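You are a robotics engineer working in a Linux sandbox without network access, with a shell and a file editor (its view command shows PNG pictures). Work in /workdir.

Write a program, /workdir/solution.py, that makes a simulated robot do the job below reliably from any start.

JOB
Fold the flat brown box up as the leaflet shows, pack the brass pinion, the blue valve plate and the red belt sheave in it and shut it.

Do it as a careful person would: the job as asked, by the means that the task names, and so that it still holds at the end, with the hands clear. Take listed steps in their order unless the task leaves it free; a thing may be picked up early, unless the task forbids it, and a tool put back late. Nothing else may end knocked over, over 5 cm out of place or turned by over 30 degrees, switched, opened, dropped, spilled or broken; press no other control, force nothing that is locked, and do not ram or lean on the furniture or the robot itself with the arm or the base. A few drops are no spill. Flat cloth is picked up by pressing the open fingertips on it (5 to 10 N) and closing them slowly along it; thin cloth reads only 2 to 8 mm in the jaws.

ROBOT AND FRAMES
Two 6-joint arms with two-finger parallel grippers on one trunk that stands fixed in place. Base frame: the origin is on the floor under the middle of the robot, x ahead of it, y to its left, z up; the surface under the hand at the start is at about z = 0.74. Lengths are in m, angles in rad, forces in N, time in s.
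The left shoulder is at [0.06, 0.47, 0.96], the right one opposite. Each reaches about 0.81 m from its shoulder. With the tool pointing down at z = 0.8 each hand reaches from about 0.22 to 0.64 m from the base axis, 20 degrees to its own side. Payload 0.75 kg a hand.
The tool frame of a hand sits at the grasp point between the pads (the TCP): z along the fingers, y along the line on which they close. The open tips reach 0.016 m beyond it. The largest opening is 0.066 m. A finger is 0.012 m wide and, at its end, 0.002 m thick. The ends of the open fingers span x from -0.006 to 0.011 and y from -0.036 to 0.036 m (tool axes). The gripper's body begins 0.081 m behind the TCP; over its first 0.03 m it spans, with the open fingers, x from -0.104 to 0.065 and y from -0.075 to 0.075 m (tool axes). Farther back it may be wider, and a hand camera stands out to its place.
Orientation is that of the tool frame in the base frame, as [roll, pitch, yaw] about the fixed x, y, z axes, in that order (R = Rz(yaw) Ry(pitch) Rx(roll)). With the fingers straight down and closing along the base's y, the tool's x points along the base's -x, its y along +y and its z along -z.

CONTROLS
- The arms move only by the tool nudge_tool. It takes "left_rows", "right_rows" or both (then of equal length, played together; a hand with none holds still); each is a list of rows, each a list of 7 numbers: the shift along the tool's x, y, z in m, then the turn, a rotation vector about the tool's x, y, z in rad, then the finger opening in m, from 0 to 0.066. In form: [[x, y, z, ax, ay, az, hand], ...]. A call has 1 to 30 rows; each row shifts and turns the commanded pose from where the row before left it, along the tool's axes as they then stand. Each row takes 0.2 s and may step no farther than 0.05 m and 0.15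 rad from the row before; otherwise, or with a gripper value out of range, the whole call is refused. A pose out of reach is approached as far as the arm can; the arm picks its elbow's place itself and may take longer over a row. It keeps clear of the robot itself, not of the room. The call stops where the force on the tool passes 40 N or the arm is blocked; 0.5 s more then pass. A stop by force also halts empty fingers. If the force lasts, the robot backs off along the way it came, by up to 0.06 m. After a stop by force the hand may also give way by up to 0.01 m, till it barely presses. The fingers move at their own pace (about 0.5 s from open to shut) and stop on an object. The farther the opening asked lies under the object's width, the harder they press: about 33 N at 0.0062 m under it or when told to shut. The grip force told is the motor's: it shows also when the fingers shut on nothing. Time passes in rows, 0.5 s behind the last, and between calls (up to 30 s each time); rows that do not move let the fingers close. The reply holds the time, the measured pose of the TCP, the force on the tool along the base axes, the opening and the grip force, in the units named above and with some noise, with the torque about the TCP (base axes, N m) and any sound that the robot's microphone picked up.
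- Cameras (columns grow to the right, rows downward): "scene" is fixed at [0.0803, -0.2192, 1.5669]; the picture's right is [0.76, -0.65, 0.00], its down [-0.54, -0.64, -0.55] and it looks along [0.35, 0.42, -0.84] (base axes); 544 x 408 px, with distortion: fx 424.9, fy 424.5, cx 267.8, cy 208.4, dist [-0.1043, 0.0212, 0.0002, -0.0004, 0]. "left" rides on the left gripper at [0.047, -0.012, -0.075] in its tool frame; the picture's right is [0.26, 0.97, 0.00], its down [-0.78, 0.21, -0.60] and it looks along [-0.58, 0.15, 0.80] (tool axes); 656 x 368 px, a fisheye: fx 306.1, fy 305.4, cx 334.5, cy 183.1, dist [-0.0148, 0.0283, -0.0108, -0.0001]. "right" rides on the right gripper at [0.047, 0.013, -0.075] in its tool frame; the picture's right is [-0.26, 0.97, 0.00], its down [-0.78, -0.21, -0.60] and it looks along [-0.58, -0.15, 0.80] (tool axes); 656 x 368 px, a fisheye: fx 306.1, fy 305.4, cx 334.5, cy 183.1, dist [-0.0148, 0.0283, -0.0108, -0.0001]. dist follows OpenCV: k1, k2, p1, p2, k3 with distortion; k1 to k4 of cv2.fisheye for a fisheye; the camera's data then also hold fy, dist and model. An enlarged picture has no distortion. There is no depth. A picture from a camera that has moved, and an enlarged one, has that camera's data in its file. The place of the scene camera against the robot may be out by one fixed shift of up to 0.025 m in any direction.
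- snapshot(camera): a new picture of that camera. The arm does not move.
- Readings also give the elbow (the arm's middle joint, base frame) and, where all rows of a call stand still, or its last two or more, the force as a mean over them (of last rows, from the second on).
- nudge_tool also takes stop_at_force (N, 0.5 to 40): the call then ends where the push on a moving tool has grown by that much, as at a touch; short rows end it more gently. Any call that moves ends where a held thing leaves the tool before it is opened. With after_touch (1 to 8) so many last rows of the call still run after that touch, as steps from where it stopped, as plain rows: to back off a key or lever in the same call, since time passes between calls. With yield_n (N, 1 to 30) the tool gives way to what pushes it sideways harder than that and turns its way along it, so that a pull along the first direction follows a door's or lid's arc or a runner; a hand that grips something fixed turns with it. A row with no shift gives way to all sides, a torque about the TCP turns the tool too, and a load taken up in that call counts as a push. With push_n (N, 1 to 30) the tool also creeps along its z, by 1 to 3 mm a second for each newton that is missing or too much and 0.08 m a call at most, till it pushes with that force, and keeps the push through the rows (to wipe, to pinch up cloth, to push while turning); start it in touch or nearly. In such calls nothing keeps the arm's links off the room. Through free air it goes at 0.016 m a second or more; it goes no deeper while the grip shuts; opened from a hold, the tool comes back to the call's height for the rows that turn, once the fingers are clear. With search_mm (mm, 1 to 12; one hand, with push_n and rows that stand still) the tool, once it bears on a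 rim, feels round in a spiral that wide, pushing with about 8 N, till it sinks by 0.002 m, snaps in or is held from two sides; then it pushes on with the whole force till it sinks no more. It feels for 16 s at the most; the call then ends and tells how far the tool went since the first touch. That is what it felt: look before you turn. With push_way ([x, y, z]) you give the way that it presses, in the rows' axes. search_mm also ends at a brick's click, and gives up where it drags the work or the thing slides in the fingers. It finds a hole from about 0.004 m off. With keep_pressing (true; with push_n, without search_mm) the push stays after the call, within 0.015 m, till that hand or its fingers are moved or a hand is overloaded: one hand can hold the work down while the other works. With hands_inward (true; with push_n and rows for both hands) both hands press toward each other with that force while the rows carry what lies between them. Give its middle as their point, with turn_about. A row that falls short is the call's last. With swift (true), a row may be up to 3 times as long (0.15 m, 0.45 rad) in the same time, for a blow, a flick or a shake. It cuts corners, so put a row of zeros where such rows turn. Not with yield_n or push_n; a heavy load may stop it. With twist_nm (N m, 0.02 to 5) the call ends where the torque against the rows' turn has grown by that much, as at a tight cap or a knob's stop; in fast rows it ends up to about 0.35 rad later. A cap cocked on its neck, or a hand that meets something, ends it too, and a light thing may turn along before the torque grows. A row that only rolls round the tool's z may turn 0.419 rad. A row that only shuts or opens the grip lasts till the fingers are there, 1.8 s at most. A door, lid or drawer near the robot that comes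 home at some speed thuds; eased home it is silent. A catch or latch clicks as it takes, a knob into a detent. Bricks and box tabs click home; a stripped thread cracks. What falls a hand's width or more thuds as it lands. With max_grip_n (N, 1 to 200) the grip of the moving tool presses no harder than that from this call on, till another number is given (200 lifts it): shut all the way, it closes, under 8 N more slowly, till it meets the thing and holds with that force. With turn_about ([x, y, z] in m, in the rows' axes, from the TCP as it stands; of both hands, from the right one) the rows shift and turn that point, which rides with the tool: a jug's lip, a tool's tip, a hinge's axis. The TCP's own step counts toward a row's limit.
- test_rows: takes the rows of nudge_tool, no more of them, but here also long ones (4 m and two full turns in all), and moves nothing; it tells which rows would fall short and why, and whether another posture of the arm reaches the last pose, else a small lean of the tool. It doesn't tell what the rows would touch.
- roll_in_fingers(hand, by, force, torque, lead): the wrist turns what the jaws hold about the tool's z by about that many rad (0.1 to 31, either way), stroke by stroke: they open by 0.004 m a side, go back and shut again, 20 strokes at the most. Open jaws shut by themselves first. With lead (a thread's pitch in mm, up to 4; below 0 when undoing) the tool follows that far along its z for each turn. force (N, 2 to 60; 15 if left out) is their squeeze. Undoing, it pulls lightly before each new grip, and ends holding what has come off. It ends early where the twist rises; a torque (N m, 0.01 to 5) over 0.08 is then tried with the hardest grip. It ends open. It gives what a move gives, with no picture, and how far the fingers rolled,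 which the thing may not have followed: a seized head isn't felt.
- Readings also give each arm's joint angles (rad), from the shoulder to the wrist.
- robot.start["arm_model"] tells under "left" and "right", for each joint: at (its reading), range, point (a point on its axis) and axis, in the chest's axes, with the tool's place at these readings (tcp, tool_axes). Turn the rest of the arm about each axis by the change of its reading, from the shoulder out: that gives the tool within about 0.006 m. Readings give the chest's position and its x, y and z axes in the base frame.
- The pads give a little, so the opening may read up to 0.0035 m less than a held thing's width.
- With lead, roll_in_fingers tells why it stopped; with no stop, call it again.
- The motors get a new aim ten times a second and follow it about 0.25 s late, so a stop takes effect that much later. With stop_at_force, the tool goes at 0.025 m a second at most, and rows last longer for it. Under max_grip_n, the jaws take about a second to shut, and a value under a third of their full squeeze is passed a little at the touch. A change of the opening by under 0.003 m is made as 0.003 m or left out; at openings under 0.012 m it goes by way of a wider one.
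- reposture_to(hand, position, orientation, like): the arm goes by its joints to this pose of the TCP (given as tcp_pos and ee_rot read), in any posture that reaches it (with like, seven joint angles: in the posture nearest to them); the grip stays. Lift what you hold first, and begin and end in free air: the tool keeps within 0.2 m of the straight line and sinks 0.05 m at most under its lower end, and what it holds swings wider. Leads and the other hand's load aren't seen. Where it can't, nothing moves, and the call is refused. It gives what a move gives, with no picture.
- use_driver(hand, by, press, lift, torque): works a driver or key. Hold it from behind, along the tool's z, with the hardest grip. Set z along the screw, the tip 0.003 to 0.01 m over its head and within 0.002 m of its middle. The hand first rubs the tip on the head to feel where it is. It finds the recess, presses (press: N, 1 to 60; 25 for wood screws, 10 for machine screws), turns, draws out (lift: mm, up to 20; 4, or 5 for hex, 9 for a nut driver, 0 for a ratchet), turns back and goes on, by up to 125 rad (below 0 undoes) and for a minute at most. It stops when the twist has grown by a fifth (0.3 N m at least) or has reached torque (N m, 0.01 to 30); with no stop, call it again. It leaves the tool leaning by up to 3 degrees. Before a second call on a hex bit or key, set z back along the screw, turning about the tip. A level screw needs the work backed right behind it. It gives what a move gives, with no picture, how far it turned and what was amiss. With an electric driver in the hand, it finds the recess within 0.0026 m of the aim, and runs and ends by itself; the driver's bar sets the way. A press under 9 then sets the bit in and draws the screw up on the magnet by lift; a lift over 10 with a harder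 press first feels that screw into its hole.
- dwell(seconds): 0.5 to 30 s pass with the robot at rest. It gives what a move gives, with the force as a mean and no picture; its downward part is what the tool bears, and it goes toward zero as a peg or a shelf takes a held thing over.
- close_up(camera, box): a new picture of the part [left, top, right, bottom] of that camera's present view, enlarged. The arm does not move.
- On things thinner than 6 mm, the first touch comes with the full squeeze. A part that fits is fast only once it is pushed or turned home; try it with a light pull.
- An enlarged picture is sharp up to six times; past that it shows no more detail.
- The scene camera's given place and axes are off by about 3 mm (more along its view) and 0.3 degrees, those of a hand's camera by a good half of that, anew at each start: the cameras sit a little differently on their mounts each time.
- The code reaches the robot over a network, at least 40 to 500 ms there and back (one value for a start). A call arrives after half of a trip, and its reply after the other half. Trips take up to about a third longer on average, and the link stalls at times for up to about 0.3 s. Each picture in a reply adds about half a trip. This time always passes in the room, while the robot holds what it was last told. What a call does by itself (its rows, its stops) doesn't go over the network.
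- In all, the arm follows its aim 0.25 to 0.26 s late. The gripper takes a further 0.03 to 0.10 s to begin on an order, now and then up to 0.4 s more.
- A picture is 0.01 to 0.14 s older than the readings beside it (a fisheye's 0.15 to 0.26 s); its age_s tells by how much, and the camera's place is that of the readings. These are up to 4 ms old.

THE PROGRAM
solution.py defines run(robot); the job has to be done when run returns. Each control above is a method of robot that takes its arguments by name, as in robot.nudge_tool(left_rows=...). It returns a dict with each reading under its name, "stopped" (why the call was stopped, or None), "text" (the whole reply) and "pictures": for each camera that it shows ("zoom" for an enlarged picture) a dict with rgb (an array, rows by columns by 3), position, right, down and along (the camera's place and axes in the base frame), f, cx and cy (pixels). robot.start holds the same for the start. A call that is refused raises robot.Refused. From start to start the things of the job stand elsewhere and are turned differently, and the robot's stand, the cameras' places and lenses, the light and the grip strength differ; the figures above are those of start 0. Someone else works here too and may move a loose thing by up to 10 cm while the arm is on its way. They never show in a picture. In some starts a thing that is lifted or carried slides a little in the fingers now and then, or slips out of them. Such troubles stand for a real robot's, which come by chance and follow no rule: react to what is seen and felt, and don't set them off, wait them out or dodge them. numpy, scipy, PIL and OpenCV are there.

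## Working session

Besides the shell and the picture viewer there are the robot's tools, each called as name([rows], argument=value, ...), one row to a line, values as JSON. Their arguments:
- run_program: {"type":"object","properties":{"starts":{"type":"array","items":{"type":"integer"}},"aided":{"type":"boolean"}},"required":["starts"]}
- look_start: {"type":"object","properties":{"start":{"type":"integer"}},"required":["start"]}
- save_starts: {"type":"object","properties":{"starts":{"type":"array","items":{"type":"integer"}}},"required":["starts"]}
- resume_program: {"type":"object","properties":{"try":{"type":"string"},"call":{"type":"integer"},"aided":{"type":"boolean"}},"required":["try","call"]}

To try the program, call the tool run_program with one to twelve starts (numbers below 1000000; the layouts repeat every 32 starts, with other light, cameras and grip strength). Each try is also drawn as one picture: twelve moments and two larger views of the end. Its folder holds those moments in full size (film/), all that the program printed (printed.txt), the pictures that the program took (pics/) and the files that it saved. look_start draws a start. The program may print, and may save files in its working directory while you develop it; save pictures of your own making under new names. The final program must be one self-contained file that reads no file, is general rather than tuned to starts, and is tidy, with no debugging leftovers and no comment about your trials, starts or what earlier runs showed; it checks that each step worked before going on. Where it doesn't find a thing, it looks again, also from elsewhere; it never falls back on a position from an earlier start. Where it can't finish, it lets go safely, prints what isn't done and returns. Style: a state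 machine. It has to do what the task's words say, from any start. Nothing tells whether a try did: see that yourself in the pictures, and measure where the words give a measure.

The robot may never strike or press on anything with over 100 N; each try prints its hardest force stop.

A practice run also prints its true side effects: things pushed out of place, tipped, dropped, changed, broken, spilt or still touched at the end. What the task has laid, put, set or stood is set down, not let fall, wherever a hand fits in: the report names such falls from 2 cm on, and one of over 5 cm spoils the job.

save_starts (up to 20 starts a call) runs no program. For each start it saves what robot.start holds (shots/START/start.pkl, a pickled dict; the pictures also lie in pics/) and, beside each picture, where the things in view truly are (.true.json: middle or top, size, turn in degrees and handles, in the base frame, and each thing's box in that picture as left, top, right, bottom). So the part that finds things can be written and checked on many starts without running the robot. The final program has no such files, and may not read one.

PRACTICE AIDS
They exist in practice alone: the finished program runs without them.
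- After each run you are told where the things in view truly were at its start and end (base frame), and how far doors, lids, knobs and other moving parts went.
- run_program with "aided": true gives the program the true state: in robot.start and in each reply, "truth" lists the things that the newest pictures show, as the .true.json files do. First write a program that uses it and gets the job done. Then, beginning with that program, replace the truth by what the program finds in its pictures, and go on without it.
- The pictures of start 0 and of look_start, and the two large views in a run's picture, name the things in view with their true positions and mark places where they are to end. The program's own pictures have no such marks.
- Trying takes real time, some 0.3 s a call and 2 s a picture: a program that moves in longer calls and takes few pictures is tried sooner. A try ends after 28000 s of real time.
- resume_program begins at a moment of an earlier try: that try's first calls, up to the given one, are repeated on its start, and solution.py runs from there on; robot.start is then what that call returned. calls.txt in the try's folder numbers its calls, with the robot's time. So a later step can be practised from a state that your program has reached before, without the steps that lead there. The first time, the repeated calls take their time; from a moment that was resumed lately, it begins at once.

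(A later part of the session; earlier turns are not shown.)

run_program(starts=[1,4,9,10,12,13], aided=true)

```text
start 1: the program ran to its end; ended at 638 s after 311 calls; force stops 0; side effects: none; picture: runs/085_start1/film.png
truly, at the start (base frame, m): flat brown box middle [0.405, 0.091, 0.741], turned 23.0 degrees; brass pinion middle [0.319, -0.123, 0.749], turned 133.0 degrees; flat brown box inside top [0.404, 0.093, 0.743], turned 23.0 degrees; blue valve plate middle [0.579, -0.146, 0.749], turned 159.0 degrees; red belt sheave middle [0.48, -0.099, 0.749], turned 8.0 degrees; flat brown box back wall middle [0.367, 0.183, 0.741], turned to -0.0 degrees (shut 90.0, open 0.0); flat brown box left front ear middle [0.338, -0.046, 0.741], turned to -0.0 degrees (shut 90.0, open 0.0); flat brown box inner wall middle [0.462, -0.048, 0.741], turned to 0.0 degrees (shut 90.0, open 0.0); flat brown box right side middle [0.51, 0.135, 0.741], turned to 0.0 degrees (shut 90.0, open 0.0); flat brown box left side middle [0.299, 0.048, 0.741], turned to 0.0 degrees (shut 90.0, open 0.0); flat brown box wall top middle [0.453, -0.024, 0.741], turned to -0.0 degrees (shut 90.0, open 0.0); flat brown box right back ear middle [0.472, 0.226, 0.741], turned to 0.0 degrees (shut 90.0, open 0.0); flat brown box left back ear middle [0.262, 0.139, 0.741], turned to 0.0 degrees (shut 90.0, open 0.0); flat brown box front wall middle [0.443, 0.0, 0.741], turned to -0.0 degrees (shut 90.0, open 0.0); flat brown box lid middle [0.331, 0.27, 0.741], turned to -0.0 degrees (shut 90.0, open 0.0); flat brown box right front ear middle [0.549, 0.041, 0.741], turned to -0.0 degrees (shut 90.0, open 0.0)
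truly, at the end (base frame, m): flat brown box wall top middle [0.398, -0.081, 0.786], turned to 92.1 degrees (shut 90.0, open 0.0); flat brown box front wall middle [0.398, -0.085, 0.764], turned to 89.4 degrees (shut 90.0, open 0.0); flat brown box inner wall middle [0.398, -0.077, 0.764], turned to 87.0 degrees (shut 90.0, open 0.0); flat brown box lid flap middle [0.398, -0.073, 0.767], turned to 86.3 degrees (shut 90.0, open 0.0); flat brown box lid middle [0.398, -0.001, 0.786], turned to 93.2 degrees (shut 90.0, open 0.0); flat brown box left lid wing middle [0.313, -0.003, 0.769], turned to 94.7 degrees (shut 90.0, open 0.0); flat brown box left side middle [0.307, -0.007, 0.764], turned to 89.5 degrees (shut 90.0, open 0.0); flat brown box right lid wing middle [0.484, -0.004, 0.769], turned to 93.8 degrees (shut 90.0, open 0.0); flat brown box right side middle [0.489, -0.008, 0.764], turned to 91.6 degrees (shut 90.0, open 0.0); flat brown box back wall middle [0.399, 0.07, 0.764], turned to 87.2 degrees (shut 90.0, open 0.0); leaflet middle [0.769, 0.285, 0.873], turned -100.0 degrees
truly, parts that move: flat brown box back wall turns from 90 (shut) to 0 (open) degrees: -0 at the start, -0.2 to 90.6 on the way, 87.2 at the end; flat brown box left front ear turns from 90 (shut) to 0 (open) degrees: -0 at the start, -46.1 to 155 on the way, 89.6 at the end; flat brown box inner wall turns from 90 (shut) to 0 (open) degrees: 0 at the start, 0 to 107.1 on the way, 87 at the end; flat brown box right side turns from 90 (shut) to 0 (open) degrees: 0 at the start, 0 to 157.9 on the way, 91.6 at the end; flat brown box left side turns from 90 (shut) to 0 (open) degrees: 0 at the start, 0 to 151 on the way, 89.5 at the end; flat brown box wall top turns from 90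 (shut) to 0 (open) degrees: -0 at the start, -0.1 to 98.1 on the way, 92.1 at the end; flat brown box right back ear turns from 90 (shut) to 0 (open) degrees: 0 at the start, -66.7 to 159.5 on the way, 89.5 at the end; flat brown box left back ear turns from 90 (shut) to 0 (open) degrees: 0 at the start, -46.1 to 159.9 on the way, 89.4 at the end
The box is folded, packed and shut.
fS=92 nS=90 fFE=90 nFE=90 fBE=90 nBE=89 FW=89 WT=92 IW=87 BW=87 L=93 fW=94 nW=95 FL=86 real 1681

start 4: the program ran to its end; ended at 622 s after 291 calls; force stops 0; side effects: none; picture: runs/085_start4/film.png
truly, at the start (base frame, m): flat brown box middle [0.392, 0.004, 0.741], turned -28.0 degrees; brass pinion middle [0.326, -0.302, 0.749], turned 19.0 degrees; flat brown box inside top [0.393, 0.006, 0.743], turned -28.0 degrees; blue valve plate middle [0.509, -0.22, 0.749], turned -106.0 degrees; red belt sheave middle [0.584, -0.29, 0.749], turned -176.0 degrees; flat brown box left side middle [0.292, 0.059, 0.741], turned to 0.0 degrees (shut 90.0, open 0.0); flat brown box front wall middle [0.345, -0.083, 0.741], turned to -0.0 degrees (shut 90.0, open 0.0); flat brown box wall top middle [0.333, -0.106, 0.741], turned to -0.0 degrees (shut 90.0, open 0.0); flat brown box left front ear middle [0.244, -0.031, 0.741], turned to -0.0 degrees (shut 90.0, open 0.0); flat brown box back wall middle [0.44, 0.091, 0.741], turned to -0.0 degrees (shut 90.0, open 0.0); flat brown box inner wall middle [0.321, -0.128, 0.741], turned to 0.0 degrees (shut 90.0, open 0.0); flat brown box left back ear middle [0.339, 0.145, 0.741], turned to 0.0 degrees (shut 90.0, open 0.0); flat brown box right side middle [0.493, -0.05, 0.741], turned to 0.0 degrees (shut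 90.0, open 0.0); flat brown box right front ear middle [0.444, -0.14, 0.741], turned to -0.0 degrees (shut 90.0, open 0.0); flat brown box right back ear middle [0.54, 0.037, 0.741], turned to 0.0 degrees (shut 90.0, open 0.0); flat brown box lid middle [0.485, 0.174, 0.741], turned to 0.0 degrees (shut 90.0, open 0.0)
truly, at the end (base frame, m): flat brown box middle [0.421, 0.214, 0.741], turned -28.0 degrees; brass pinion middle [0.374, 0.195, 0.752], turned 51.0 degrees; flat brown box inside top [0.422, 0.215, 0.743], turned -28.0 degrees; blue valve plate middle [0.446, 0.188, 0.752], turned -117.0 degrees; red belt sheave middle [0.403, 0.25, 0.752], turned -132.0 degrees; flat brown box lid flap middle [0.448, 0.265, 0.927], turned to 39.3 degrees (shut 90.0, open 0.0); flat brown box left lid wing middle [0.378, 0.317, 0.845], turned to 94.2 degrees (shut 90.0, open 0.0); flat brown box lid middle [0.462, 0.292, 0.846], turned to 51.7 degrees (shut 90.0, open 0.0); flat brown box left back ear middle [0.397, 0.31, 0.764], turned to 87.9 degrees (shut 90.0, open 0.0); flat brown box left side middle [0.34, 0.256, 0.764], turned to 89.0 degrees (shut 90.0, open 0.0); flat brown box right lid wing middle [0.531, 0.237, 0.845], turned to 93.3 degrees (shut 90.0, open 0.0); flat brown box back wall middle [0.463, 0.294, 0.759], turned to 51.3 degrees (shut 90.0, open 0.0); flat brown box wall top middle [0.387, 0.148, 0.787], turned to 84.8 degrees (shut 90.0, open 0.0); flat brown box right back ear middle [0.513, 0.248, 0.763], turned to 89.3 degrees (shut 90.0, open 0.0); flat brown box inner wall middle [0.389, 0.152, 0.765], turned to 94.2 degrees (shut 90.0, open 0.0); flat brown box front wall middle [0.386, 0.145, 0.764], turned to 89.4 degrees (shut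 90.0, open 0.0)
truly, parts that move: flat brown box left side turns from 90 (shut) to 0 (open) degrees: 0 at the start, 0 to 149.1 on the way, 89 at the end; flat brown box front wall turns from 90 (shut) to 0 (open) degrees: -0 at the start, -0 to 90.2 on the way, 89.4 at the end; flat brown box wall top turns from 90 (shut) to 0 (open) degrees: -0 at the start, -0.1 to 85.6 on the way, 84.8 at the end; flat brown box left front ear turns from 90 (shut) to 0 (open) degrees: -0 at the start, -38.9 to 161.8 on the way, 89.6 at the end; flat brown box back wall turns from 90 (shut) to 0 (open) degrees: -0 at the start, -0.1 to 90.7 on the way, 51.3 at the end; flat brown box inner wall turns from 90 (shut) to 0 (open) degrees: 0 at the start, 0 to 108.8 on the way, 94.2 at the end; flat brown box left back ear turns from 90 (shut) to 0 (open) degrees: 0 at the start, -38.9 to 158.3 on the way, 87.9 at the end; flat brown box right side turns from 90 (shut) to 0 (open) degrees: 0 at the start, 0 to 157.3 on the way, 91.6 at the end
Trying to shut the lid: the lid did not stay down
Trying to shut the lid: the right arm does not reach [0.394 0.146 0.82 ]
Trying to shut the lid: the right arm does not reach [0.394 0.146 0.82 ]
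Trying to shut the lid: the right arm does not reach [0.394 0.146 0.82 ]
Not done: shut the lid
fS=92 nS=89 fFE=90 nFE=90 fBE=89 nBE=88 FW=89 WT=85 IW=94 BW=51 L=52 fW=93 nW=94 FL=39 real 1677

start 9: the program ran to its end; ended at 715 s after 300 calls; force stops 0; side effects: none; picture: runs/085_start9/film.png
truly, at the start (base frame, m): flat brown box middle [0.439, 0.175, 0.741], turned -11.0 degrees; brass pinion middle [0.44, -0.144, 0.749], turned -84.0 degrees; flat brown box inside top [0.439, 0.176, 0.743], turned -11.0 degrees; blue valve plate middle [0.35, -0.117, 0.749], turned 0.0 degrees; red belt sheave middle [0.468, -0.302, 0.749], turned 81.0 degrees; flat brown box left side middle [0.327, 0.196, 0.741], turned to 0.0 degrees (shut 90.0, open 0.0); flat brown box left front ear middle [0.308, 0.096, 0.741], turned to -0.0 degrees (shut 90.0, open 0.0); flat brown box inner wall middle [0.41, 0.027, 0.741], turned to 0.0 degrees (shut 90.0, open 0.0); flat brown box front wall middle [0.42, 0.077, 0.741], turned to -0.0 degrees (shut 90.0, open 0.0); flat brown box wall top middle [0.415, 0.052, 0.741], turned to -0.0 degrees (shut 90.0, open 0.0); flat brown box left back ear middle [0.346, 0.293, 0.741], turned to 0.0 degrees (shut 90.0, open 0.0); flat brown box back wall middle [0.458, 0.272, 0.741], turned to -0.0 degrees (shut 90.0, open 0.0); flat brown box right side middle [0.551, 0.153, 0.741], turned to 0.0 degrees (shut 90.0, open 0.0); flat brown box right front ear middle [0.532, 0.053, 0.741], turned to -0.0 degrees (shut 90.0, open 0.0); flat brown box left lid wing middle [0.374, 0.387, 0.741], turned to 0.0 degrees (shut 90.0, open 0.0); flat brown box lid middle [0.475, 0.364, 0.741], turned to 0.0 degrees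 (shut 90.0, open 0.0)
truly, at the end (base frame, m): flat brown box middle [0.395, -0.012, 0.741], turned -1.0 degrees; flat brown box wall top middle [0.394, -0.086, 0.787], turned to 87.6 degrees (shut 90.0, open 0.0); flat brown box front wall middle [0.394, -0.089, 0.764], turned to 89.4 degrees (shut 90.0, open 0.0); flat brown box lid flap middle [0.394, -0.078, 0.768], turned to 86.6 degrees (shut 90.0, open 0.0); flat brown box inner wall middle [0.394, -0.082, 0.765], turned to 91.5 degrees (shut 90.0, open 0.0); flat brown box left front ear middle [0.331, -0.085, 0.764], turned to 89.6 degrees (shut 90.0, open 0.0); flat brown box lid middle [0.395, -0.005, 0.786], turned to 92.9 degrees (shut 90.0, open 0.0); flat brown box left lid wing middle [0.309, -0.007, 0.769], turned to 93.6 degrees (shut 90.0, open 0.0); flat brown box left side middle [0.303, -0.012, 0.764], turned to 89.2 degrees (shut 90.0, open 0.0); flat brown box right side middle [0.486, -0.013, 0.764], turned to 91.0 degrees (shut 90.0, open 0.0); flat brown box back wall middle [0.396, 0.065, 0.764], turned to 87.2 degrees (shut 90.0, open 0.0); leaflet middle [0.723, 0.22, 0.873], turned -90.0 degrees
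truly, parts that move: flat brown box left side turns from 90 (shut) to 0 (open) degrees: 0 at the start, 0 to 147.8 on the way, 89.2 at the end; flat brown box left front ear turns from 90 (shut) to 0 (open) degrees: -0 at the start, -33.1 to 161.5 on the way, 89.6 at the end; flat brown box inner wall turns from 90 (shut) to 0 (open) degrees: 0 at the start, 0 to 100.1 on the way, 91.5 at the end; flat brown box front wall turns from 90 (shut) to 0 (open) degrees: -0 at the start, -0 to 90 on the way, 89.4 at the end; flat brown box wall top turns from 90 (shut) to 0 (open) degrees: -0 at the start, -0.1 to 94.4 on the way, 87.6 at the end; flat brown box left back ear turns from 90 (shut) to 0 (open) degrees: 0 at the start, -33 to 156.2 on the way, 89.3 at the end; flat brown box back wall turns from 90 (shut) to 0 (open) degrees: -0 at the start, -0 to 88.2 on the way, 87.2 at the end; flat brown box right side turns from 90 (shut) to 0 (open) degrees: 0 at the start, 0 to 155.8 on the way, 91 at the end
The box is folded, packed and shut.
fS=91 nS=89 fFE=90 nFE=90 fBE=89 nBE=89 FW=89 WT=88 IW=92 BW=87 L=93 fW=95 nW=94 FL=87 real 1817

start 10: the program ran to its end; ended at 740 s after 306 calls; force stops 0; side effects: none; picture: runs/085_start10/film.png
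truly, at the start (base frame, m): flat brown box middle [0.387, 0.083, 0.741], turned -37.0 degrees; brass pinion middle [0.284, -0.095, 0.749], turned 175.0 degrees; flat brown box inside top [0.388, 0.085, 0.743], turned -37.0 degrees; blue valve plate middle [0.391, -0.317, 0.749], turned -6.0 degrees; red belt sheave middle [0.551, -0.123, 0.749], turned -70.0 degrees; flat brown box front wall middle [0.327, 0.004, 0.741], turned to -0.0 degrees (shut 90.0, open 0.0); flat brown box left side middle [0.295, 0.152, 0.741], turned to 0.0 degrees (shut 90.0, open 0.0); flat brown box wall top middle [0.312, -0.017, 0.741], turned to -0.0 degrees (shut 90.0, open 0.0); flat brown box left front ear middle [0.235, 0.07, 0.741], turned to -0.0 degrees (shut 90.0, open 0.0); flat brown box inner wall middle [0.297, -0.037, 0.741], turned to 0.0 degrees (shut 90.0, open 0.0); flat brown box back wall middle [0.446, 0.163, 0.741], turned to -0.0 degrees (shut 90.0, open 0.0); flat brown box left back ear middle [0.355, 0.231, 0.741], turned to 0.0 degrees (shut 90.0, open 0.0); flat brown box right side middle [0.478, 0.015, 0.741], turned to 0.0 degrees (shut 90.0, open 0.0); flat brown box right front ear middle [0.417, -0.066, 0.741], turned to -0.0 degrees (shut 90.0, open 0.0); flat brown box right back ear middle [0.537, 0.094, 0.741], turned to 0.0 degrees (shut 90.0, open 0.0); flat brown box lid middle [0.503, 0.238, 0.741], turned to 0.0 degrees (shut 90.0, open 0.0)
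truly, at the end (base frame, m): flat brown box middle [0.398, -0.012, 0.741], turned 0.0 degrees; flat brown box wall top middle [0.398, -0.085, 0.787], turned to 89.4 degrees (shut 90.0, open 0.0); flat brown box front wall middle [0.398, -0.089, 0.764], turned to 89.3 degrees (shut 90.0, open 0.0); flat brown box lid flap middle [0.398, -0.077, 0.768], turned to 86.5 degrees (shut 90.0, open 0.0); flat brown box inner wall middle [0.398, -0.081, 0.764], turned to 89.7 degrees (shut 90.0, open 0.0); flat brown box lid middle [0.398, -0.005, 0.786], turned to 93.0 degrees (shut 90.0, open 0.0); flat brown box left lid wing middle [0.313, -0.007, 0.769], turned to 96.5 degrees (shut 90.0, open 0.0); flat brown box left side middle [0.307, -0.011, 0.764], turned to 91.3 degrees (shut 90.0, open 0.0); flat brown box right side middle [0.489, -0.012, 0.764], turned to 91.3 degrees (shut 90.0, open 0.0); flat brown box back wall middle [0.398, 0.066, 0.764], turned to 87.2 degrees (shut 90.0, open 0.0); leaflet middle [0.747, 0.219, 0.873], turned -74.0 degrees
truly, parts that move: flat brown box front wall turns from 90 (shut) to 0 (open) degrees: -0 at the start, -0 to 90.3 on the way, 89.3 at the end; flat brown box left side turns from 90 (shut) to 0 (open) degrees: 0 at the start, 0 to 151.8 on the way, 91.3 at the end; flat brown box wall top turns from 90 (shut) to 0 (open) degrees: -0 at the start, -0.1 to 98.1 on the way, 89.4 at the end; flat brown box left front ear turns from 90 (shut) to 0 (open) degrees: -0 at the start, -49.2 to 153.7 on the way, 89.6 at the end; flat brown box inner wall turns from 90 (shut) to 0 (open) degrees: 0 at the start, -0.8 to 102 on the way, 89.7 at the end; flat brown box back wall turns from 90 (shut) to 0 (open) degrees: -0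 at the start, -0 to 89.4 on the way, 87.2 at the end; flat brown box left back ear turns from 90 (shut) to 0 (open) degrees: 0 at the start, -49.2 to 162.6 on the way, 89.4 at the end; flat brown box right side turns from 90 (shut) to 0 (open) degrees: 0 at the start, 0 to 152.1 on the way, 91.3 at the end
The box is folded, packed and shut.
fS=91 nS=91 fFE=90 nFE=90 fBE=89 nBE=89 FW=89 WT=89 IW=90 BW=87 L=93 fW=96 nW=96 FL=86 real 1965

start 12: the program ran to its end; ended at 752 s after 334 calls; force stops 0; side effects: none; picture: runs/085_start12/film.png
truly, at the start (base frame, m): flat brown box middle [0.333, 0.156, 0.741], turned 19.0 degrees; brass pinion middle [0.524, -0.181, 0.749], turned 52.0 degrees; flat brown box inside top [0.333, 0.158, 0.743], turned 19.0 degrees; blue valve plate middle [0.301, -0.077, 0.749], turned -106.0 degrees; red belt sheave middle [0.434, -0.18, 0.749], turned 169.0 degrees; flat brown box front wall middle [0.366, 0.063, 0.741], turned to -0.0 degrees (shut 90.0, open 0.0); flat brown box wall top middle [0.375, 0.038, 0.741], turned to -0.0 degrees (shut 90.0, open 0.0); flat brown box inner wall middle [0.383, 0.014, 0.741], turned to 0.0 degrees (shut 90.0, open 0.0); flat brown box left front ear middle [0.259, 0.023, 0.741], turned to -0.0 degrees (shut 90.0, open 0.0); flat brown box left side middle [0.226, 0.119, 0.741], turned to 0.0 degrees (shut 90.0, open 0.0); flat brown box right front ear middle [0.475, 0.098, 0.741], turned to -0.0 degrees (shut 90.0, open 0.0); flat brown box right side middle [0.441, 0.194, 0.741], turned to 0.0 degrees (shut 90.0, open 0.0); flat brown box back wall middle [0.3, 0.25, 0.741], turned to -0.0 degrees (shut 90.0, open 0.0); flat brown box left back ear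 middle [0.193, 0.212, 0.741], turned to 0.0 degrees (shut 90.0, open 0.0); flat brown box right back ear middle [0.408, 0.287, 0.741], turned to 0.0 degrees (shut 90.0, open 0.0); flat brown box lid middle [0.269, 0.339, 0.741], turned to -0.0 degrees (shut 90.0, open 0.0)
truly, at the end (base frame, m): flat brown box middle [0.421, 0.216, 0.741], turned -14.0 degrees; brass pinion middle [0.38, 0.197, 0.752], turned 101.0 degrees; flat brown box inside top [0.421, 0.218, 0.743], turned -14.0 degrees; blue valve plate middle [0.452, 0.201, 0.752], turned -104.0 degrees; red belt sheave middle [0.392, 0.249, 0.752], turned -152.0 degrees; flat brown box lid flap middle [0.435, 0.272, 0.928], turned to 37.0 degrees (shut 90.0, open 0.0); flat brown box left lid wing middle [0.355, 0.306, 0.845], turned to 95.7 degrees (shut 90.0, open 0.0); flat brown box lid middle [0.442, 0.302, 0.846], turned to 51.8 degrees (shut 90.0, open 0.0); flat brown box left back ear middle [0.375, 0.304, 0.764], turned to 88.6 degrees (shut 90.0, open 0.0); flat brown box right lid wing middle [0.52, 0.264, 0.845], turned to 97.1 degrees (shut 90.0, open 0.0); flat brown box back wall middle [0.443, 0.304, 0.759], turned to 51.4 degrees (shut 90.0, open 0.0); flat brown box left side middle [0.332, 0.238, 0.764], turned to 90.7 degrees (shut 90.0, open 0.0); flat brown box right back ear middle [0.502, 0.272, 0.763], turned to 89.0 degrees (shut 90.0, open 0.0); flat brown box wall top middle [0.403, 0.145, 0.787], turned to 89.7 degrees (shut 90.0, open 0.0); flat brown box inner wall middle [0.404, 0.148, 0.764], turned to 89.4 degrees (shut 90.0, open 0.0); flat brown box right side middle [0.509, 0.194, 0.764], turned to 91.6 degrees (shut 90.0, open 0.0)
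truly, parts that move: flat brown box front wall turns from 90 (shut) to 0 (open) degrees: -0 at the start, -0 to 90.5 on the way, 89.4 at the end; flat brown box wall top turns from 90 (shut) to 0 (open) degrees: -0 at the start, -0.1 to 96 on the way, 89.7 at the end; flat brown box inner wall turns from 90 (shut) to 0 (open) degrees: 0 at the start, 0 to 103.3 on the way, 89.4 at the end; flat brown box left front ear turns from 90 (shut) to 0 (open) degrees: -0 at the start, -49.2 to 155.9 on the way, 89.6 at the end; flat brown box left side turns from 90 (shut) to 0 (open) degrees: 0 at the start, 0 to 151.8 on the way, 90.7 at the end; flat brown box right front ear turns from 90 (shut) to 0 (open) degrees: -0 at the start, -68.5 to 152.8 on the way, 89.6 at the end; flat brown box right side turns from 90 (shut) to 0 (open) degrees: 0 at the start, 0 to 157.7 on the way, 91.6 at the end; flat brown box back wall turns from 90 (shut) to 0 (open) degrees: -0 at the start, -0.1 to 90.7 on the way, 51.4 at the end
Trying to shut the lid: the lid did not stay down
Trying to shut the lid: the right arm does not reach [0.409 0.143 0.82 ]
Trying to shut the lid: the right arm does not reach [0.409 0.143 0.82 ]
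Trying to shut the lid: the right arm does not reach [0.409 0.142 0.82 ]
Not done: shut the lid
fS=92 nS=91 fFE=90 nFE=90 fBE=89 nBE=89 FW=89 WT=90 IW=89 BW=51 L=52 fW=97 nW=96 FL=37 real 1944

start 13: the program ran to its end; ended at 639 s after 300 calls; force stops 0; side effects: none; picture: runs/085_start13/film.png
truly, at the start (base frame, m): flat brown box middle [0.353, 0.12, 0.741], turned 12.0 degrees; brass pinion middle [0.529, -0.104, 0.749], turned 52.0 degrees; flat brown box inside top [0.352, 0.122, 0.743], turned 12.0 degrees; blue valve plate middle [0.278, -0.16, 0.749], turned 146.0 degrees; red belt sheave middle [0.378, -0.175, 0.749], turned 25.0 degrees; flat brown box left side middle [0.241, 0.096, 0.741], turned to 0.0 degrees (shut 90.0, open 0.0); flat brown box inner wall middle [0.384, -0.027, 0.741], turned to 0.0 degrees (shut 90.0, open 0.0); flat brown box wall top middle [0.379, -0.002, 0.741], turned to -0.0 degrees (shut 90.0, open 0.0); flat brown box left front ear middle [0.262, -0.003, 0.741], turned to -0.0 degrees (shut 90.0, open 0.0); flat brown box front wall middle [0.373, 0.023, 0.741], turned to -0.0 degrees (shut 90.0, open 0.0); flat brown box left back ear middle [0.221, 0.193, 0.741], turned to 0.0 degrees (shut 90.0, open 0.0); flat brown box back wall middle [0.332, 0.217, 0.741], turned to -0.0 degrees (shut 90.0, open 0.0); flat brown box right side middle [0.464, 0.144, 0.741], turned to 0.0 degrees (shut 90.0, open 0.0); flat brown box right front ear middle [0.485, 0.044, 0.741], turned to -0.0 degrees (shut 90.0, open 0.0); flat brown box left lid wing middle [0.21, 0.29, 0.741], turned to 0.0 degrees (shut 90.0, open 0.0); flat brown box right back ear middle [0.443, 0.24, 0.741], turned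 to 0.0 degrees (shut 90.0, open 0.0)
truly, at the end (base frame, m): flat brown box middle [0.398, -0.015, 0.741], turned 0.0 degrees; flat brown box wall top middle [0.398, -0.089, 0.787], turned to 85.8 degrees (shut 90.0, open 0.0); flat brown box front wall middle [0.398, -0.092, 0.764], turned to 89.3 degrees (shut 90.0, open 0.0); flat brown box inner wall middle [0.398, -0.085, 0.765], turned to 93.3 degrees (shut 90.0, open 0.0); flat brown box lid flap middle [0.398, -0.081, 0.768], turned to 86.5 degrees (shut 90.0, open 0.0); flat brown box lid middle [0.398, -0.008, 0.786], turned to 93.0 degrees (shut 90.0, open 0.0); flat brown box left lid wing middle [0.313, -0.011, 0.769], turned to 95.0 degrees (shut 90.0, open 0.0); flat brown box left side middle [0.306, -0.016, 0.764], turned to 89.3 degrees (shut 90.0, open 0.0); flat brown box right side middle [0.49, -0.015, 0.764], turned to 89.3 degrees (shut 90.0, open 0.0); flat brown box back wall middle [0.398, 0.062, 0.764], turned to 87.2 degrees (shut 90.0, open 0.0); flat brown box left back ear middle [0.332, 0.058, 0.764], turned to 89.3 degrees (shut 90.0, open 0.0); leaflet middle [0.768, 0.217, 0.873], turned -82.0 degrees
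truly, parts that move: flat brown box left side turns from 90 (shut) to 0 (open) degrees: 0 at the start, 0 to 150.7 on the way, 89.3 at the end; flat brown box inner wall turns from 90 (shut) to 0 (open) degrees: 0 at the start, -0.3 to 99.7 on the way, 93.3 at the end; flat brown box wall top turns from 90 (shut) to 0 (open) degrees: -0 at the start, -0.1 to 97.9 on the way, 85.8 at the end; flat brown box left front ear turns from 90 (shut) to 0 (open) degrees: -0 at the start, -44.8 to 163.3 on the way, 89.6 at the end; flat brown box front wall turns from 90 (shut) to 0 (open) degrees: -0 at the start, -0 to 90.6 on the way, 89.3 at the end; flat brown box left back ear turns from 90 (shut) to 0 (open) degrees: 0 at the start, -44.7 to 162.5 on the way, 89.3 at the end; flat brown box back wall turns from 90 (shut) to 0 (open) degrees: -0 at the start, -0.1 to 88 on the way, 87.2 at the end; flat brown box right side turns from 90 (shut) to 0 (open) degrees: 0 at the start, 0 to 151.4 on the way, 89.3 at the end
The box is folded, packed and shut.
fS=89 nS=89 fFE=90 nFE=90 fBE=89 nBE=89 FW=89 WT=86 IW=93 BW=87 L=93 fW=92 nW=95 FL=86 real 1681
```

```bash
cd /workdir; ls dev; wc -l dev/[1-8]*.py; dev/out 085_start4 "## call .* SHUT" 200 | head -150
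```

```text
10_math.py
20_box.py
30_arm.py
40_sight.py
45_parts.py
50_job.py
60_pack.py
70_lid.py
80_job.py
dbg.py
dry.py
ed.py
final
geo.py
harness.py
load.py
mk
mont.py
old
out
relook.py
   60 dev/10_math.py
  131 dev/20_box.py
  216 dev/30_arm.py
  297 dev/40_sight.py
   65 dev/45_parts.py
  520 dev/50_job.py
  173 dev/60_pack.py
  211 dev/70_lid.py
   97 dev/80_job.py
 1770 total
## call 252 SHUT real 1357
look 256 [425, 474, 64] m0.02 t=521 d[ 6 -5]-0 @[0.422, -0.1]1 BW=3/3 L=4/5
   wall BW=3 L=4 FL=55 | r [0 -72 29] e[0 1 -1] F[0 1 5] g9.1
look 261 [431, 396, 114] m0.05 t=535 d[ 6 -5]-0 @[0.388, -0.01]0
look 265 [476, 404, 153] m0.03 t=542 d[ 6 -4]-0 @[0.388, -0.01]0 WT=84/81
   swung 62.8 IW=94 BW=85 L=75 FL=33 @=[0.405, 0.03]2 | l [-2 -17 96] e[-2 -3 -2] F[1 -4 5] g0.0 | r [-1 -124 142] e[-1 -1 0] F[-6 -5 0] g36.1
   in nBE=93 BW=91 L=87 FL=16 @=[0.414, 0.127]-1 | l [10 68 52] e[10 -11 20] F[0 5 12] g0.0 | r [-10 -34 68] e[-10 13  2] F[1 1 3] g36.1
look 275 [90, 75, 96] m1.00 t=579 d[-36 -84]-1 @[0.421, 0.214]-28 BW=51/5(3) L=52/52(4) FL=39/85(4)
   shut [    0.  -482. -2230. -3924. -5650. -7313.]
!! Trying to shut the lid: the lid did not stay down
look 279 [491, 362, 402] m0.54 t=589 d[ 8 -4]0 @[0.421, 0.214]-28 BW=51/53 FL=39/52
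## call 279 SHUT real 1608
!! Trying to shut the lid: the right arm does not reach [0.394 0.146 0.82 ]
look 283 [520, 360, 392] m0.01 t=599 d[ 7 -4]-0 @[0.421, 0.214]-28
## call 283 SHUT real 1631
!! Trying to shut the lid: the right arm does not reach [0.394 0.146 0.82 ]
look 287 [510, 362, 423] m0.01 t=610 d[ 8 -4]-0 @[0.421, 0.214]-28
## call 287 SHUT real 1655
!! Trying to shut the lid: the right arm does not reach [0.394 0.146 0.82 ]
look 291 [515, 367, 426] m0.01 t=621 d[ 7 -4]-0 @[0.421, 0.214]-28
!! Not done: shut the lid
!! fS=92 nS=89 fFE=90 nFE=90 fBE=89 nBE=88 FW=89 WT=85 IW=94 BW=51 L=52 fW=93 nW=94 FL=39 real 1677
```

```bash
cd /workdir; cat dev/70_lid.py; cat dev/80_job.py
```

```text
CLOSING = [{"back wall": 87, "lid": lid} for lid in range(92, 70, -4)]
LID_SHAPES = CLOSING + [{"back wall": wall, "lid": lid} for wall in range(0, 64, 9) for lid in range(0, 61, 5)]


class WingsCatch(Trouble):
    pass


class Shutting(Card):
    """From the tray to the shut box."""

    def tow(self, x, y):
        """Takes the front wall between the right fingers and slides the tray there, square to the robot."""
        arm, goal = self.right, Box(x, y)
        for _ in range(4):
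            if np.linalg.norm(self.box.origin - goal.origin) < 0.015 and abs(self.box.yaw) < 0.07:
                return
            self.hover(arm, self.box.at(0, -73, 0), self.tool(8, 0, 90), 0.05)
            self.look(folds=[LID_SHAPES])
            arm.line(self.box.at(0, -73, 62), self.tool(8, 0, 90))
            arm.line(self.box.at(0, -73, 30), pace=0.012)
            arm.wait(5, 0.004)
            self.arms.play()
            self.probe('wall')  #dev
            if 0.006 < arm.opening < 0.013:
                self.box.origin, self.box.axes = goal.origin.copy(), goal.axes
                arm.line(self.box.at(0, -73, 30), self.tool(8, 0, 90), pace=0.01)
                arm.wait(2)
            arm.wait(3, 0.05)
            self.rise(arm, TABLE + 0.1)
            self.look(8, 4, [LID_SHAPES])
        raise Trouble("the tray does not come along")

    def hold_rim(self):
        """The right hand holds the front wall down and leans out of the lid's way."""
        self.pin(self.right, 0, -71, self.tool(0, 55, 90), 15, 48)

    def lift_lid(self):
        """Brings the lid's edge high enough for a finger to get under it."""
        arm, holder, lean = self.left, self.right, (8, -18, 100)
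        self.hover(arm, self.box.at(0, 230, 0), self.tool(*lean), OPEN)
        self.pin(holder, 0, -30, self.tool(0, 15, 0))
        self.check_hold(holder)
        for _ in range(4):
            flap = Flap(self.box, "back wall", 0, 225.5, self.tool(*lean), OPEN)
            self.raise_edge(arm, holder, flap, 11, 29)
            self.let_down(arm, holder, flap)
            self.look(folds=[sweep("back wall", 0, 30)])
            if self.box.on("flap", 0, 302)[2] > TABLE + 0.014:
                return
        raise Trouble("the lid's edge does not come up")

    def raise_back(self):
        """Gets under the lid's edge and swings it up until the back wall stands against the ears."""
        arm = self.left
        self.stand_by(arm)
        self.tow(0.39, -0.01)
        if self.box.on("flap", 0, 302)[2] <= TABLE + 0.014:
            self.lift_lid()
        self.hold_rim()
        flap = Flap(self.box, "back wall", 0, 225.5, self.tool(0, -45, 90), OPEN)
        self.get_under(arm, flap, 0.204)
        for degrees in np.r_[3:20:3, 20:113:4]:
            arm.line(flap.tip(degrees, 0.2), force=1.2 * flap.spoke(degrees + 90), pace=0.03)
        arm.wait(6)
        self.probe('top')  #dev
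        for degrees in range(105, 44, -10):
            arm.line(flap.tip(degrees, 0.2), force=np.zeros(3), pace=0.045)
        arm.line(flap.tip(35, 0.26), pace=0.04)
        self.arms.level()
        self.rise(self.right, TABLE + 0.12)
        self.box.angle.update({"back wall": 38, "lid": 12})
        self.look(folds=[LID_SHAPES])
        if self.box.angle["back wall"] + self.box.angle["lid"] < 35:
            raise Trouble("the back wall did not come up")

    def get_under(self, arm, flap, radius):
        """Slides the outer finger in under the lid from behind."""
        outside = flap.tip(0, 0.236) + 0.005 * UP
        self.hover(arm, outside, flap.axes, OPEN, TABLE + 0.12)
        arm.line(outside + 0.015 * UP, pace=0.025)
        arm.line(outside, pace=0.008)
        arm.line(flap.tip(0, radius) + 0.005 * UP, pace=0.01)
        self.arms.level()

    def lay_lid(self, u, v):
        """The right hand presses the lid down on the table and holds it there."""
        arm = self.right
        angles = {crease: self.box.angle[crease] for crease in ("back wall", "lid")}
        path = [self.box.copy({crease: angle * share for crease, angle in angles.items()}).on("lid", u, v, 3)
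                for share in np.linspace(1.3, 0, 3 + int(abs(sum(angles.values())) / 4))]
        self.hover(arm, path[0], self.tool(0, 26, 0), 0.0)
        for tip in path:
            arm.line(tip)
        self.probe('laid')  #dev
        self.land(arm, self.box.at(u, v, 2), 25)
        self.tracker.expect(dict.fromkeys(angles, 0), 0.5)

    def fold_wing(self, sign):
        wing, lean = SIDES[sign] + " wing", (-11 * sign, -28 if sign > 0 else -22, 180 + 10 * sign)
        self.stand_by(self.left)
        self.tow(0.39 if sign > 0 else 0.435, -0.11)
        self.lay_lid(0, 140)
        self.arms.level()
        self.hover(self.left, self.box.at(0, 280, 0), self.tool(*lean), OPEN)
        self.hover(self.left, self.box.at(100 * sign, 195, 0), self.tool(*lean), OPEN)
        self.check_hold(self.right, [sweep(wing, 0, 120)] if self.box.angle[wing] > 5 else ())
        self.fold_up(wing, 38.5, (195, lean, OPEN), (222, lean, 0.03), 90.5, 95, 0.14)

    def fold_flap(self):
        """The flap is left half way: its spring is what keeps the lid shut."""
        lean = (8, -18, 100)
        self.hover(self.left, self.box.at(0, 310, 0), self.tool(*lean), OPEN)
        self.arms.level()
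        self.lay_lid(-25, 178)
        self.look()
        self.fold_up("flap", 37, (5, lean, OPEN), (40, (0, -26, 90), 0.024), 42, 50, 0.2)

    def on_flap(self, lid, flap, radius):
        """The place on the flap's outer face, so many mm from its crease, with the back wall upright."""
        return self.box.copy({"back wall": 90, "lid": lid, "flap": flap}).on("flap", 0, 265 + radius, -1.5)

    def swing_lid(self, arm):
        """Gets one finger behind the lid and swings it over the tray, the back wall first."""
        box = self.box
        flap = Flap(box, "back wall", 0, 225.5, self.tool(0, -45, 90), OPEN)
        back, first = box.angle["back wall"], box.angle["back wall"] + box.angle["lid"]
        if first < 40:
            self.get_under(arm, flap, 0.169)
        else:
            arm.swing(box.on("lid", 0, 243, -40) - flap.finger, flap.axes, OPEN)
        for total in np.linspace(first, 150, int((150 - first) / 5)):
            wall = np.interp(total, (first, max(120, first + 40)), (back, 90))
            spot = box.copy({"back wall": wall, "lid": total - wall}).on("lid", 0, 243, -1.5)
            arm.line(spot - flap.finger, force=box.way(0, -sin(total), cos(total)), pace=0.03)
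            if total > 80 and len(arm.steps) > 2: self.probe(f'sw {total:.0f}')  #dev
        self.probe('sw end')  #dev
        arm.line(spot, opening=0.0, rows=4)
        self.probe('sw shut')  #dev
        arm.line(box.copy({"back wall": 90, "lid": 61}).on("lid", 0, 225, -1.5), self.tool(0, -60, 90))
        self.probe('sw slid')  #dev
        self.arms.level()

    def astride(self, arm, point, finger, lean, opening, push, **how):
        """Moves the front (-1) or rear (1) fingertip of a hand that opens along the box to a point."""
        across = self.box.way(0, cos(lean), sin(lean))
        arm.line(point - finger * across * opening / 2, self.tool(0, lean, 90), opening, self.box.way(0, *push), **how)

    def tuck_flap(self, arm, other):
        """One finger bends the flap in behind the front wall, the other keeps the lid down; the other hand backs the box."""
        box, go = self.box, partial(self.astride, arm)
        arm.line(force=np.zeros(3), rows=2)
        arm.line(box.at(0, -85, 58), pace=0.008)
        arm.line(box.at(0, -150, 80), pace=0.03)
        go(box.at(0, -165, 125), -1, 22, 0.036, (0, 0), pace=0.03)
        go(box.at(0, -140, 135), -1, 22, 0.036, (0, 0))
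        self.arms.play()
        _, v, w = box.local(other.pose[0])
        lid, rest = np.degrees(np.arctan2(76.5 - v, w - 48)), box.angle["flap"]
        self.probe(f'swung {lid:.1f}')  #dev
        if lid < 58:
            raise WingsCatch("the lid meets something on its way down")
        go(self.on_flap(lid, rest, 19) + box.way(0, -0.01, 0.02), -1, 22, 0.036, (0, 0))
        go(self.on_flap(lid, rest, 19), -1, 22, 0.036, (0, 0), pace=0.007)
        go(self.on_flap(lid + 1, rest + 14, 19), -1, 22, 0.036, (1.2, -1), rows=4)
        self.arms.level()
        self.probe('taken')  #dev
        other.line(other.target[0] + box.way(0, 0.025, 0.01), force=np.zeros(3), rows=2)
        other.line(box.at(0, 100, 75), self.tool(0, -45, 90), pace=0.035)
        other.line(box.at(0, 95, 32), pace=0.02)
        other.line(box.at(0, 79, 32), force=box.way(0, -2, 0), pace=0.005)
        self.arms.level()
        self.probe('stop')  #dev
        go(self.on_flap(66, 105, 19), -1, 22, 0.036, (6, -2), rows=7)
        other.line(force=box.way(0, -5, 0), rows=7)
        arm.wait(2)
        self.probe('bent')  #dev
        for lid in np.linspace(66, 77, 7)[1:]:
            go(self.on_flap(lid, 105, 19), -1, np.interp(lid, (66, 72), (22, 18)), 0.036, (6, -2))
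        arm.wait(2)
        self.probe('in')  #dev
        self.arms.level()
        other.line(force=box.way(0, -1, 0), rows=3)
        for share in np.linspace(0, 1, 4):
            go(box.at(0, -29, 64), 1, 16 - 16 * share, 0.036 + 0.01 * share, (4 * (1 - share), -2))
        self.probe('free')  #dev
        go(box.at(0, -28, 48), 1, 0, 0.046, (0, -4), pace=0.004)
        go(box.at(0, -72.5, 47), -1, 6, 0.046, (0, -18), rows=4)
        arm.wait(3)
        self.probe('down')  #dev

    def shut_lid(self):
        self.stand_by(self.left)
        if self.box.angle["back wall"] < 75:
            self.tow(0.39, -0.01)
            self.hold_rim()
            self.check_hold(self.right, [LID_SHAPES])
            self.swing_lid(self.left)
            self.tuck_flap(self.right, self.left)
            self.left.line(self.box.at(0, 110, 45), force=np.zeros(3))
        else:
            self.pin(self.right, 0, -45, self.tool(8, 0, 90), 6, 46)
        self.stand_by(self.left, self.right)
        self.left.wait(10)
        self.tracker.expect({**CLOSING[0], "flap": 87}, 4)
        scores = self.tracker.scan(self.look(8, 3, [LID_SHAPES]), CLOSING)
        self.note('shut', np.round(scores - scores.max()))  #dev
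        if self.box.angle["back wall"] < 75 or scores[:2].max() < scores.max() - 300:
            raise Trouble("the lid did not stay down")


class State(Enum):
    FIND = "find the box"
    CLEAR = "put the parts aside"
    PLACE = "slide the box into reach"
    FAR_SIDE = "fold up the far side"
    NEAR_SIDE = "fold up the near side"
    BACK_EARS = "turn in the back ears"
    FRONT_EARS = "turn in the front ears"
    FRONT_WALL = "roll the front wall over the ears"
    BACK_WALL = "raise the back wall"
    PACK = "pack the three parts"
    FAR_WING = "fold the lid's far wing"
    NEAR_WING = "fold the lid's near wing"
    FLAP = "fold the lid's flap"
    SHUT = "shut the lid"
    DONE = "done"


ORDER = list(State)
TRIES = 4
# The creases that a state may leave anywhere when it is broken off
LOOSE = {State.FAR_SIDE: [sweep("far side", 0, 120)],
         State.NEAR_SIDE: [sweep("near side", 0, 120)],
         State.FRONT_WALL: [FRONT_SHAPES],
         State.BACK_WALL: [LID_SHAPES],
         State.PACK: [LID_SHAPES],
         State.FAR_WING: [LID_SHAPES, sweep("far wing", 0, 120)],
         State.NEAR_WING: [LID_SHAPES, sweep("near wing", 0, 120)],
         State.FLAP: [LID_SHAPES, sweep("flap", 0, 90)],
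         State.SHUT: [LID_SHAPES, sweep("flap", 30, 90)]}


class Job(Folding, Packing, Shutting):
    """The state machine. A step that has checked its work leads to the next state; one in trouble is done again."""

    def find_box(self):
        """Finds the blank, then learns the errors of the arms by looking at it from several postures."""
        box, area = self.tracker.search([self.scene], 180, np.inf)
        self.note('area', area)  #dev
        if area < 0.046:
            self.stand_by(self.left, self.right)
            self.arms.play()
            box, area = self.tracker.search([self.view(arm) for arm in (None, *self.arms.both)], 180, np.inf)
        if area < 0.029:
            raise Trouble("the box is not to be seen")
        self.tracker.box = box
        self.tracker.loosen(30, 4)
        for lean, spin, height in ((0, 0, 0.20), (40, -80, 0.10), (15, 80, 0.12), (45, 20, 0.09)):
            for arm in self.arms.both:
                axes = rz(-arm.side * (1.0 + lean / 80)) @ ry(-np.radians(lean)) @ DOWN @ rz(np.radians(spin))
                arm.swing(np.array([0.38, 0.08 + 0.14 * arm.side, TABLE + height]), axes)
            self.look(0, 0, calibrating=True)

    def step(self, state):
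        return {State.FIND: self.find_box,
                State.CLEAR: self.clear_ground,
                State.PLACE: partial(self.line_up, 0.385, 0.09),
                State.FAR_SIDE: partial(self.fold_side, 1),
                State.NEAR_SIDE: partial(self.fold_side, -1),
                State.BACK_EARS: partial(self.fold_ears, "back"),
                State.FRONT_EARS: partial(self.fold_ears, "front"),
                State.FRONT_WALL: self.fold_front,
                State.BACK_WALL: self.raise_back,
                State.PACK: self.pack_all,
                State.FAR_WING: partial(self.fold_wing, 1),
                State.NEAR_WING: partial(self.fold_wing, -1),
                State.FLAP: self.fold_flap,
                State.SHUT: self.shut_lid}[state]

    def let_go(self, folds):
        """Takes both hands off the work and looks at it afresh."""
        for _ in range(3):
            with suppress(Trouble, self.robot.Refused):
                for arm in self.arms.both:
                    arm.steps = []
                    arm.line(opening=arm.opening + 0.014 * (arm.opening > 0.002), force=np.zeros(3), rows=4)
                self.stand_by(self.left, self.right)
                self.look(20, 5, folds)
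                return

    def run(self, state=State.FIND):
        troubles = Counter()
        while state is not State.DONE and troubles[state] < TRIES:
            self.entered(state)  #dev
            try:
                self.step(state)()
                state = ORDER[ORDER.index(state) + 1]
            except (Trouble, self.robot.Refused) as trouble:
                print(f"Trying to {state.value}: {trouble}")
                troubles[state] += 1
                self.let_go(LOOSE.get(state, ()))
                if isinstance(trouble, WingsCatch) and troubles[state] < TRIES:
                    state = State.FAR_WING
        left = [later.value for later in ORDER[ORDER.index(state):-1]]
        print("Not done: " + ", ".join(left) if left else "The box is folded, packed and shut.")
```

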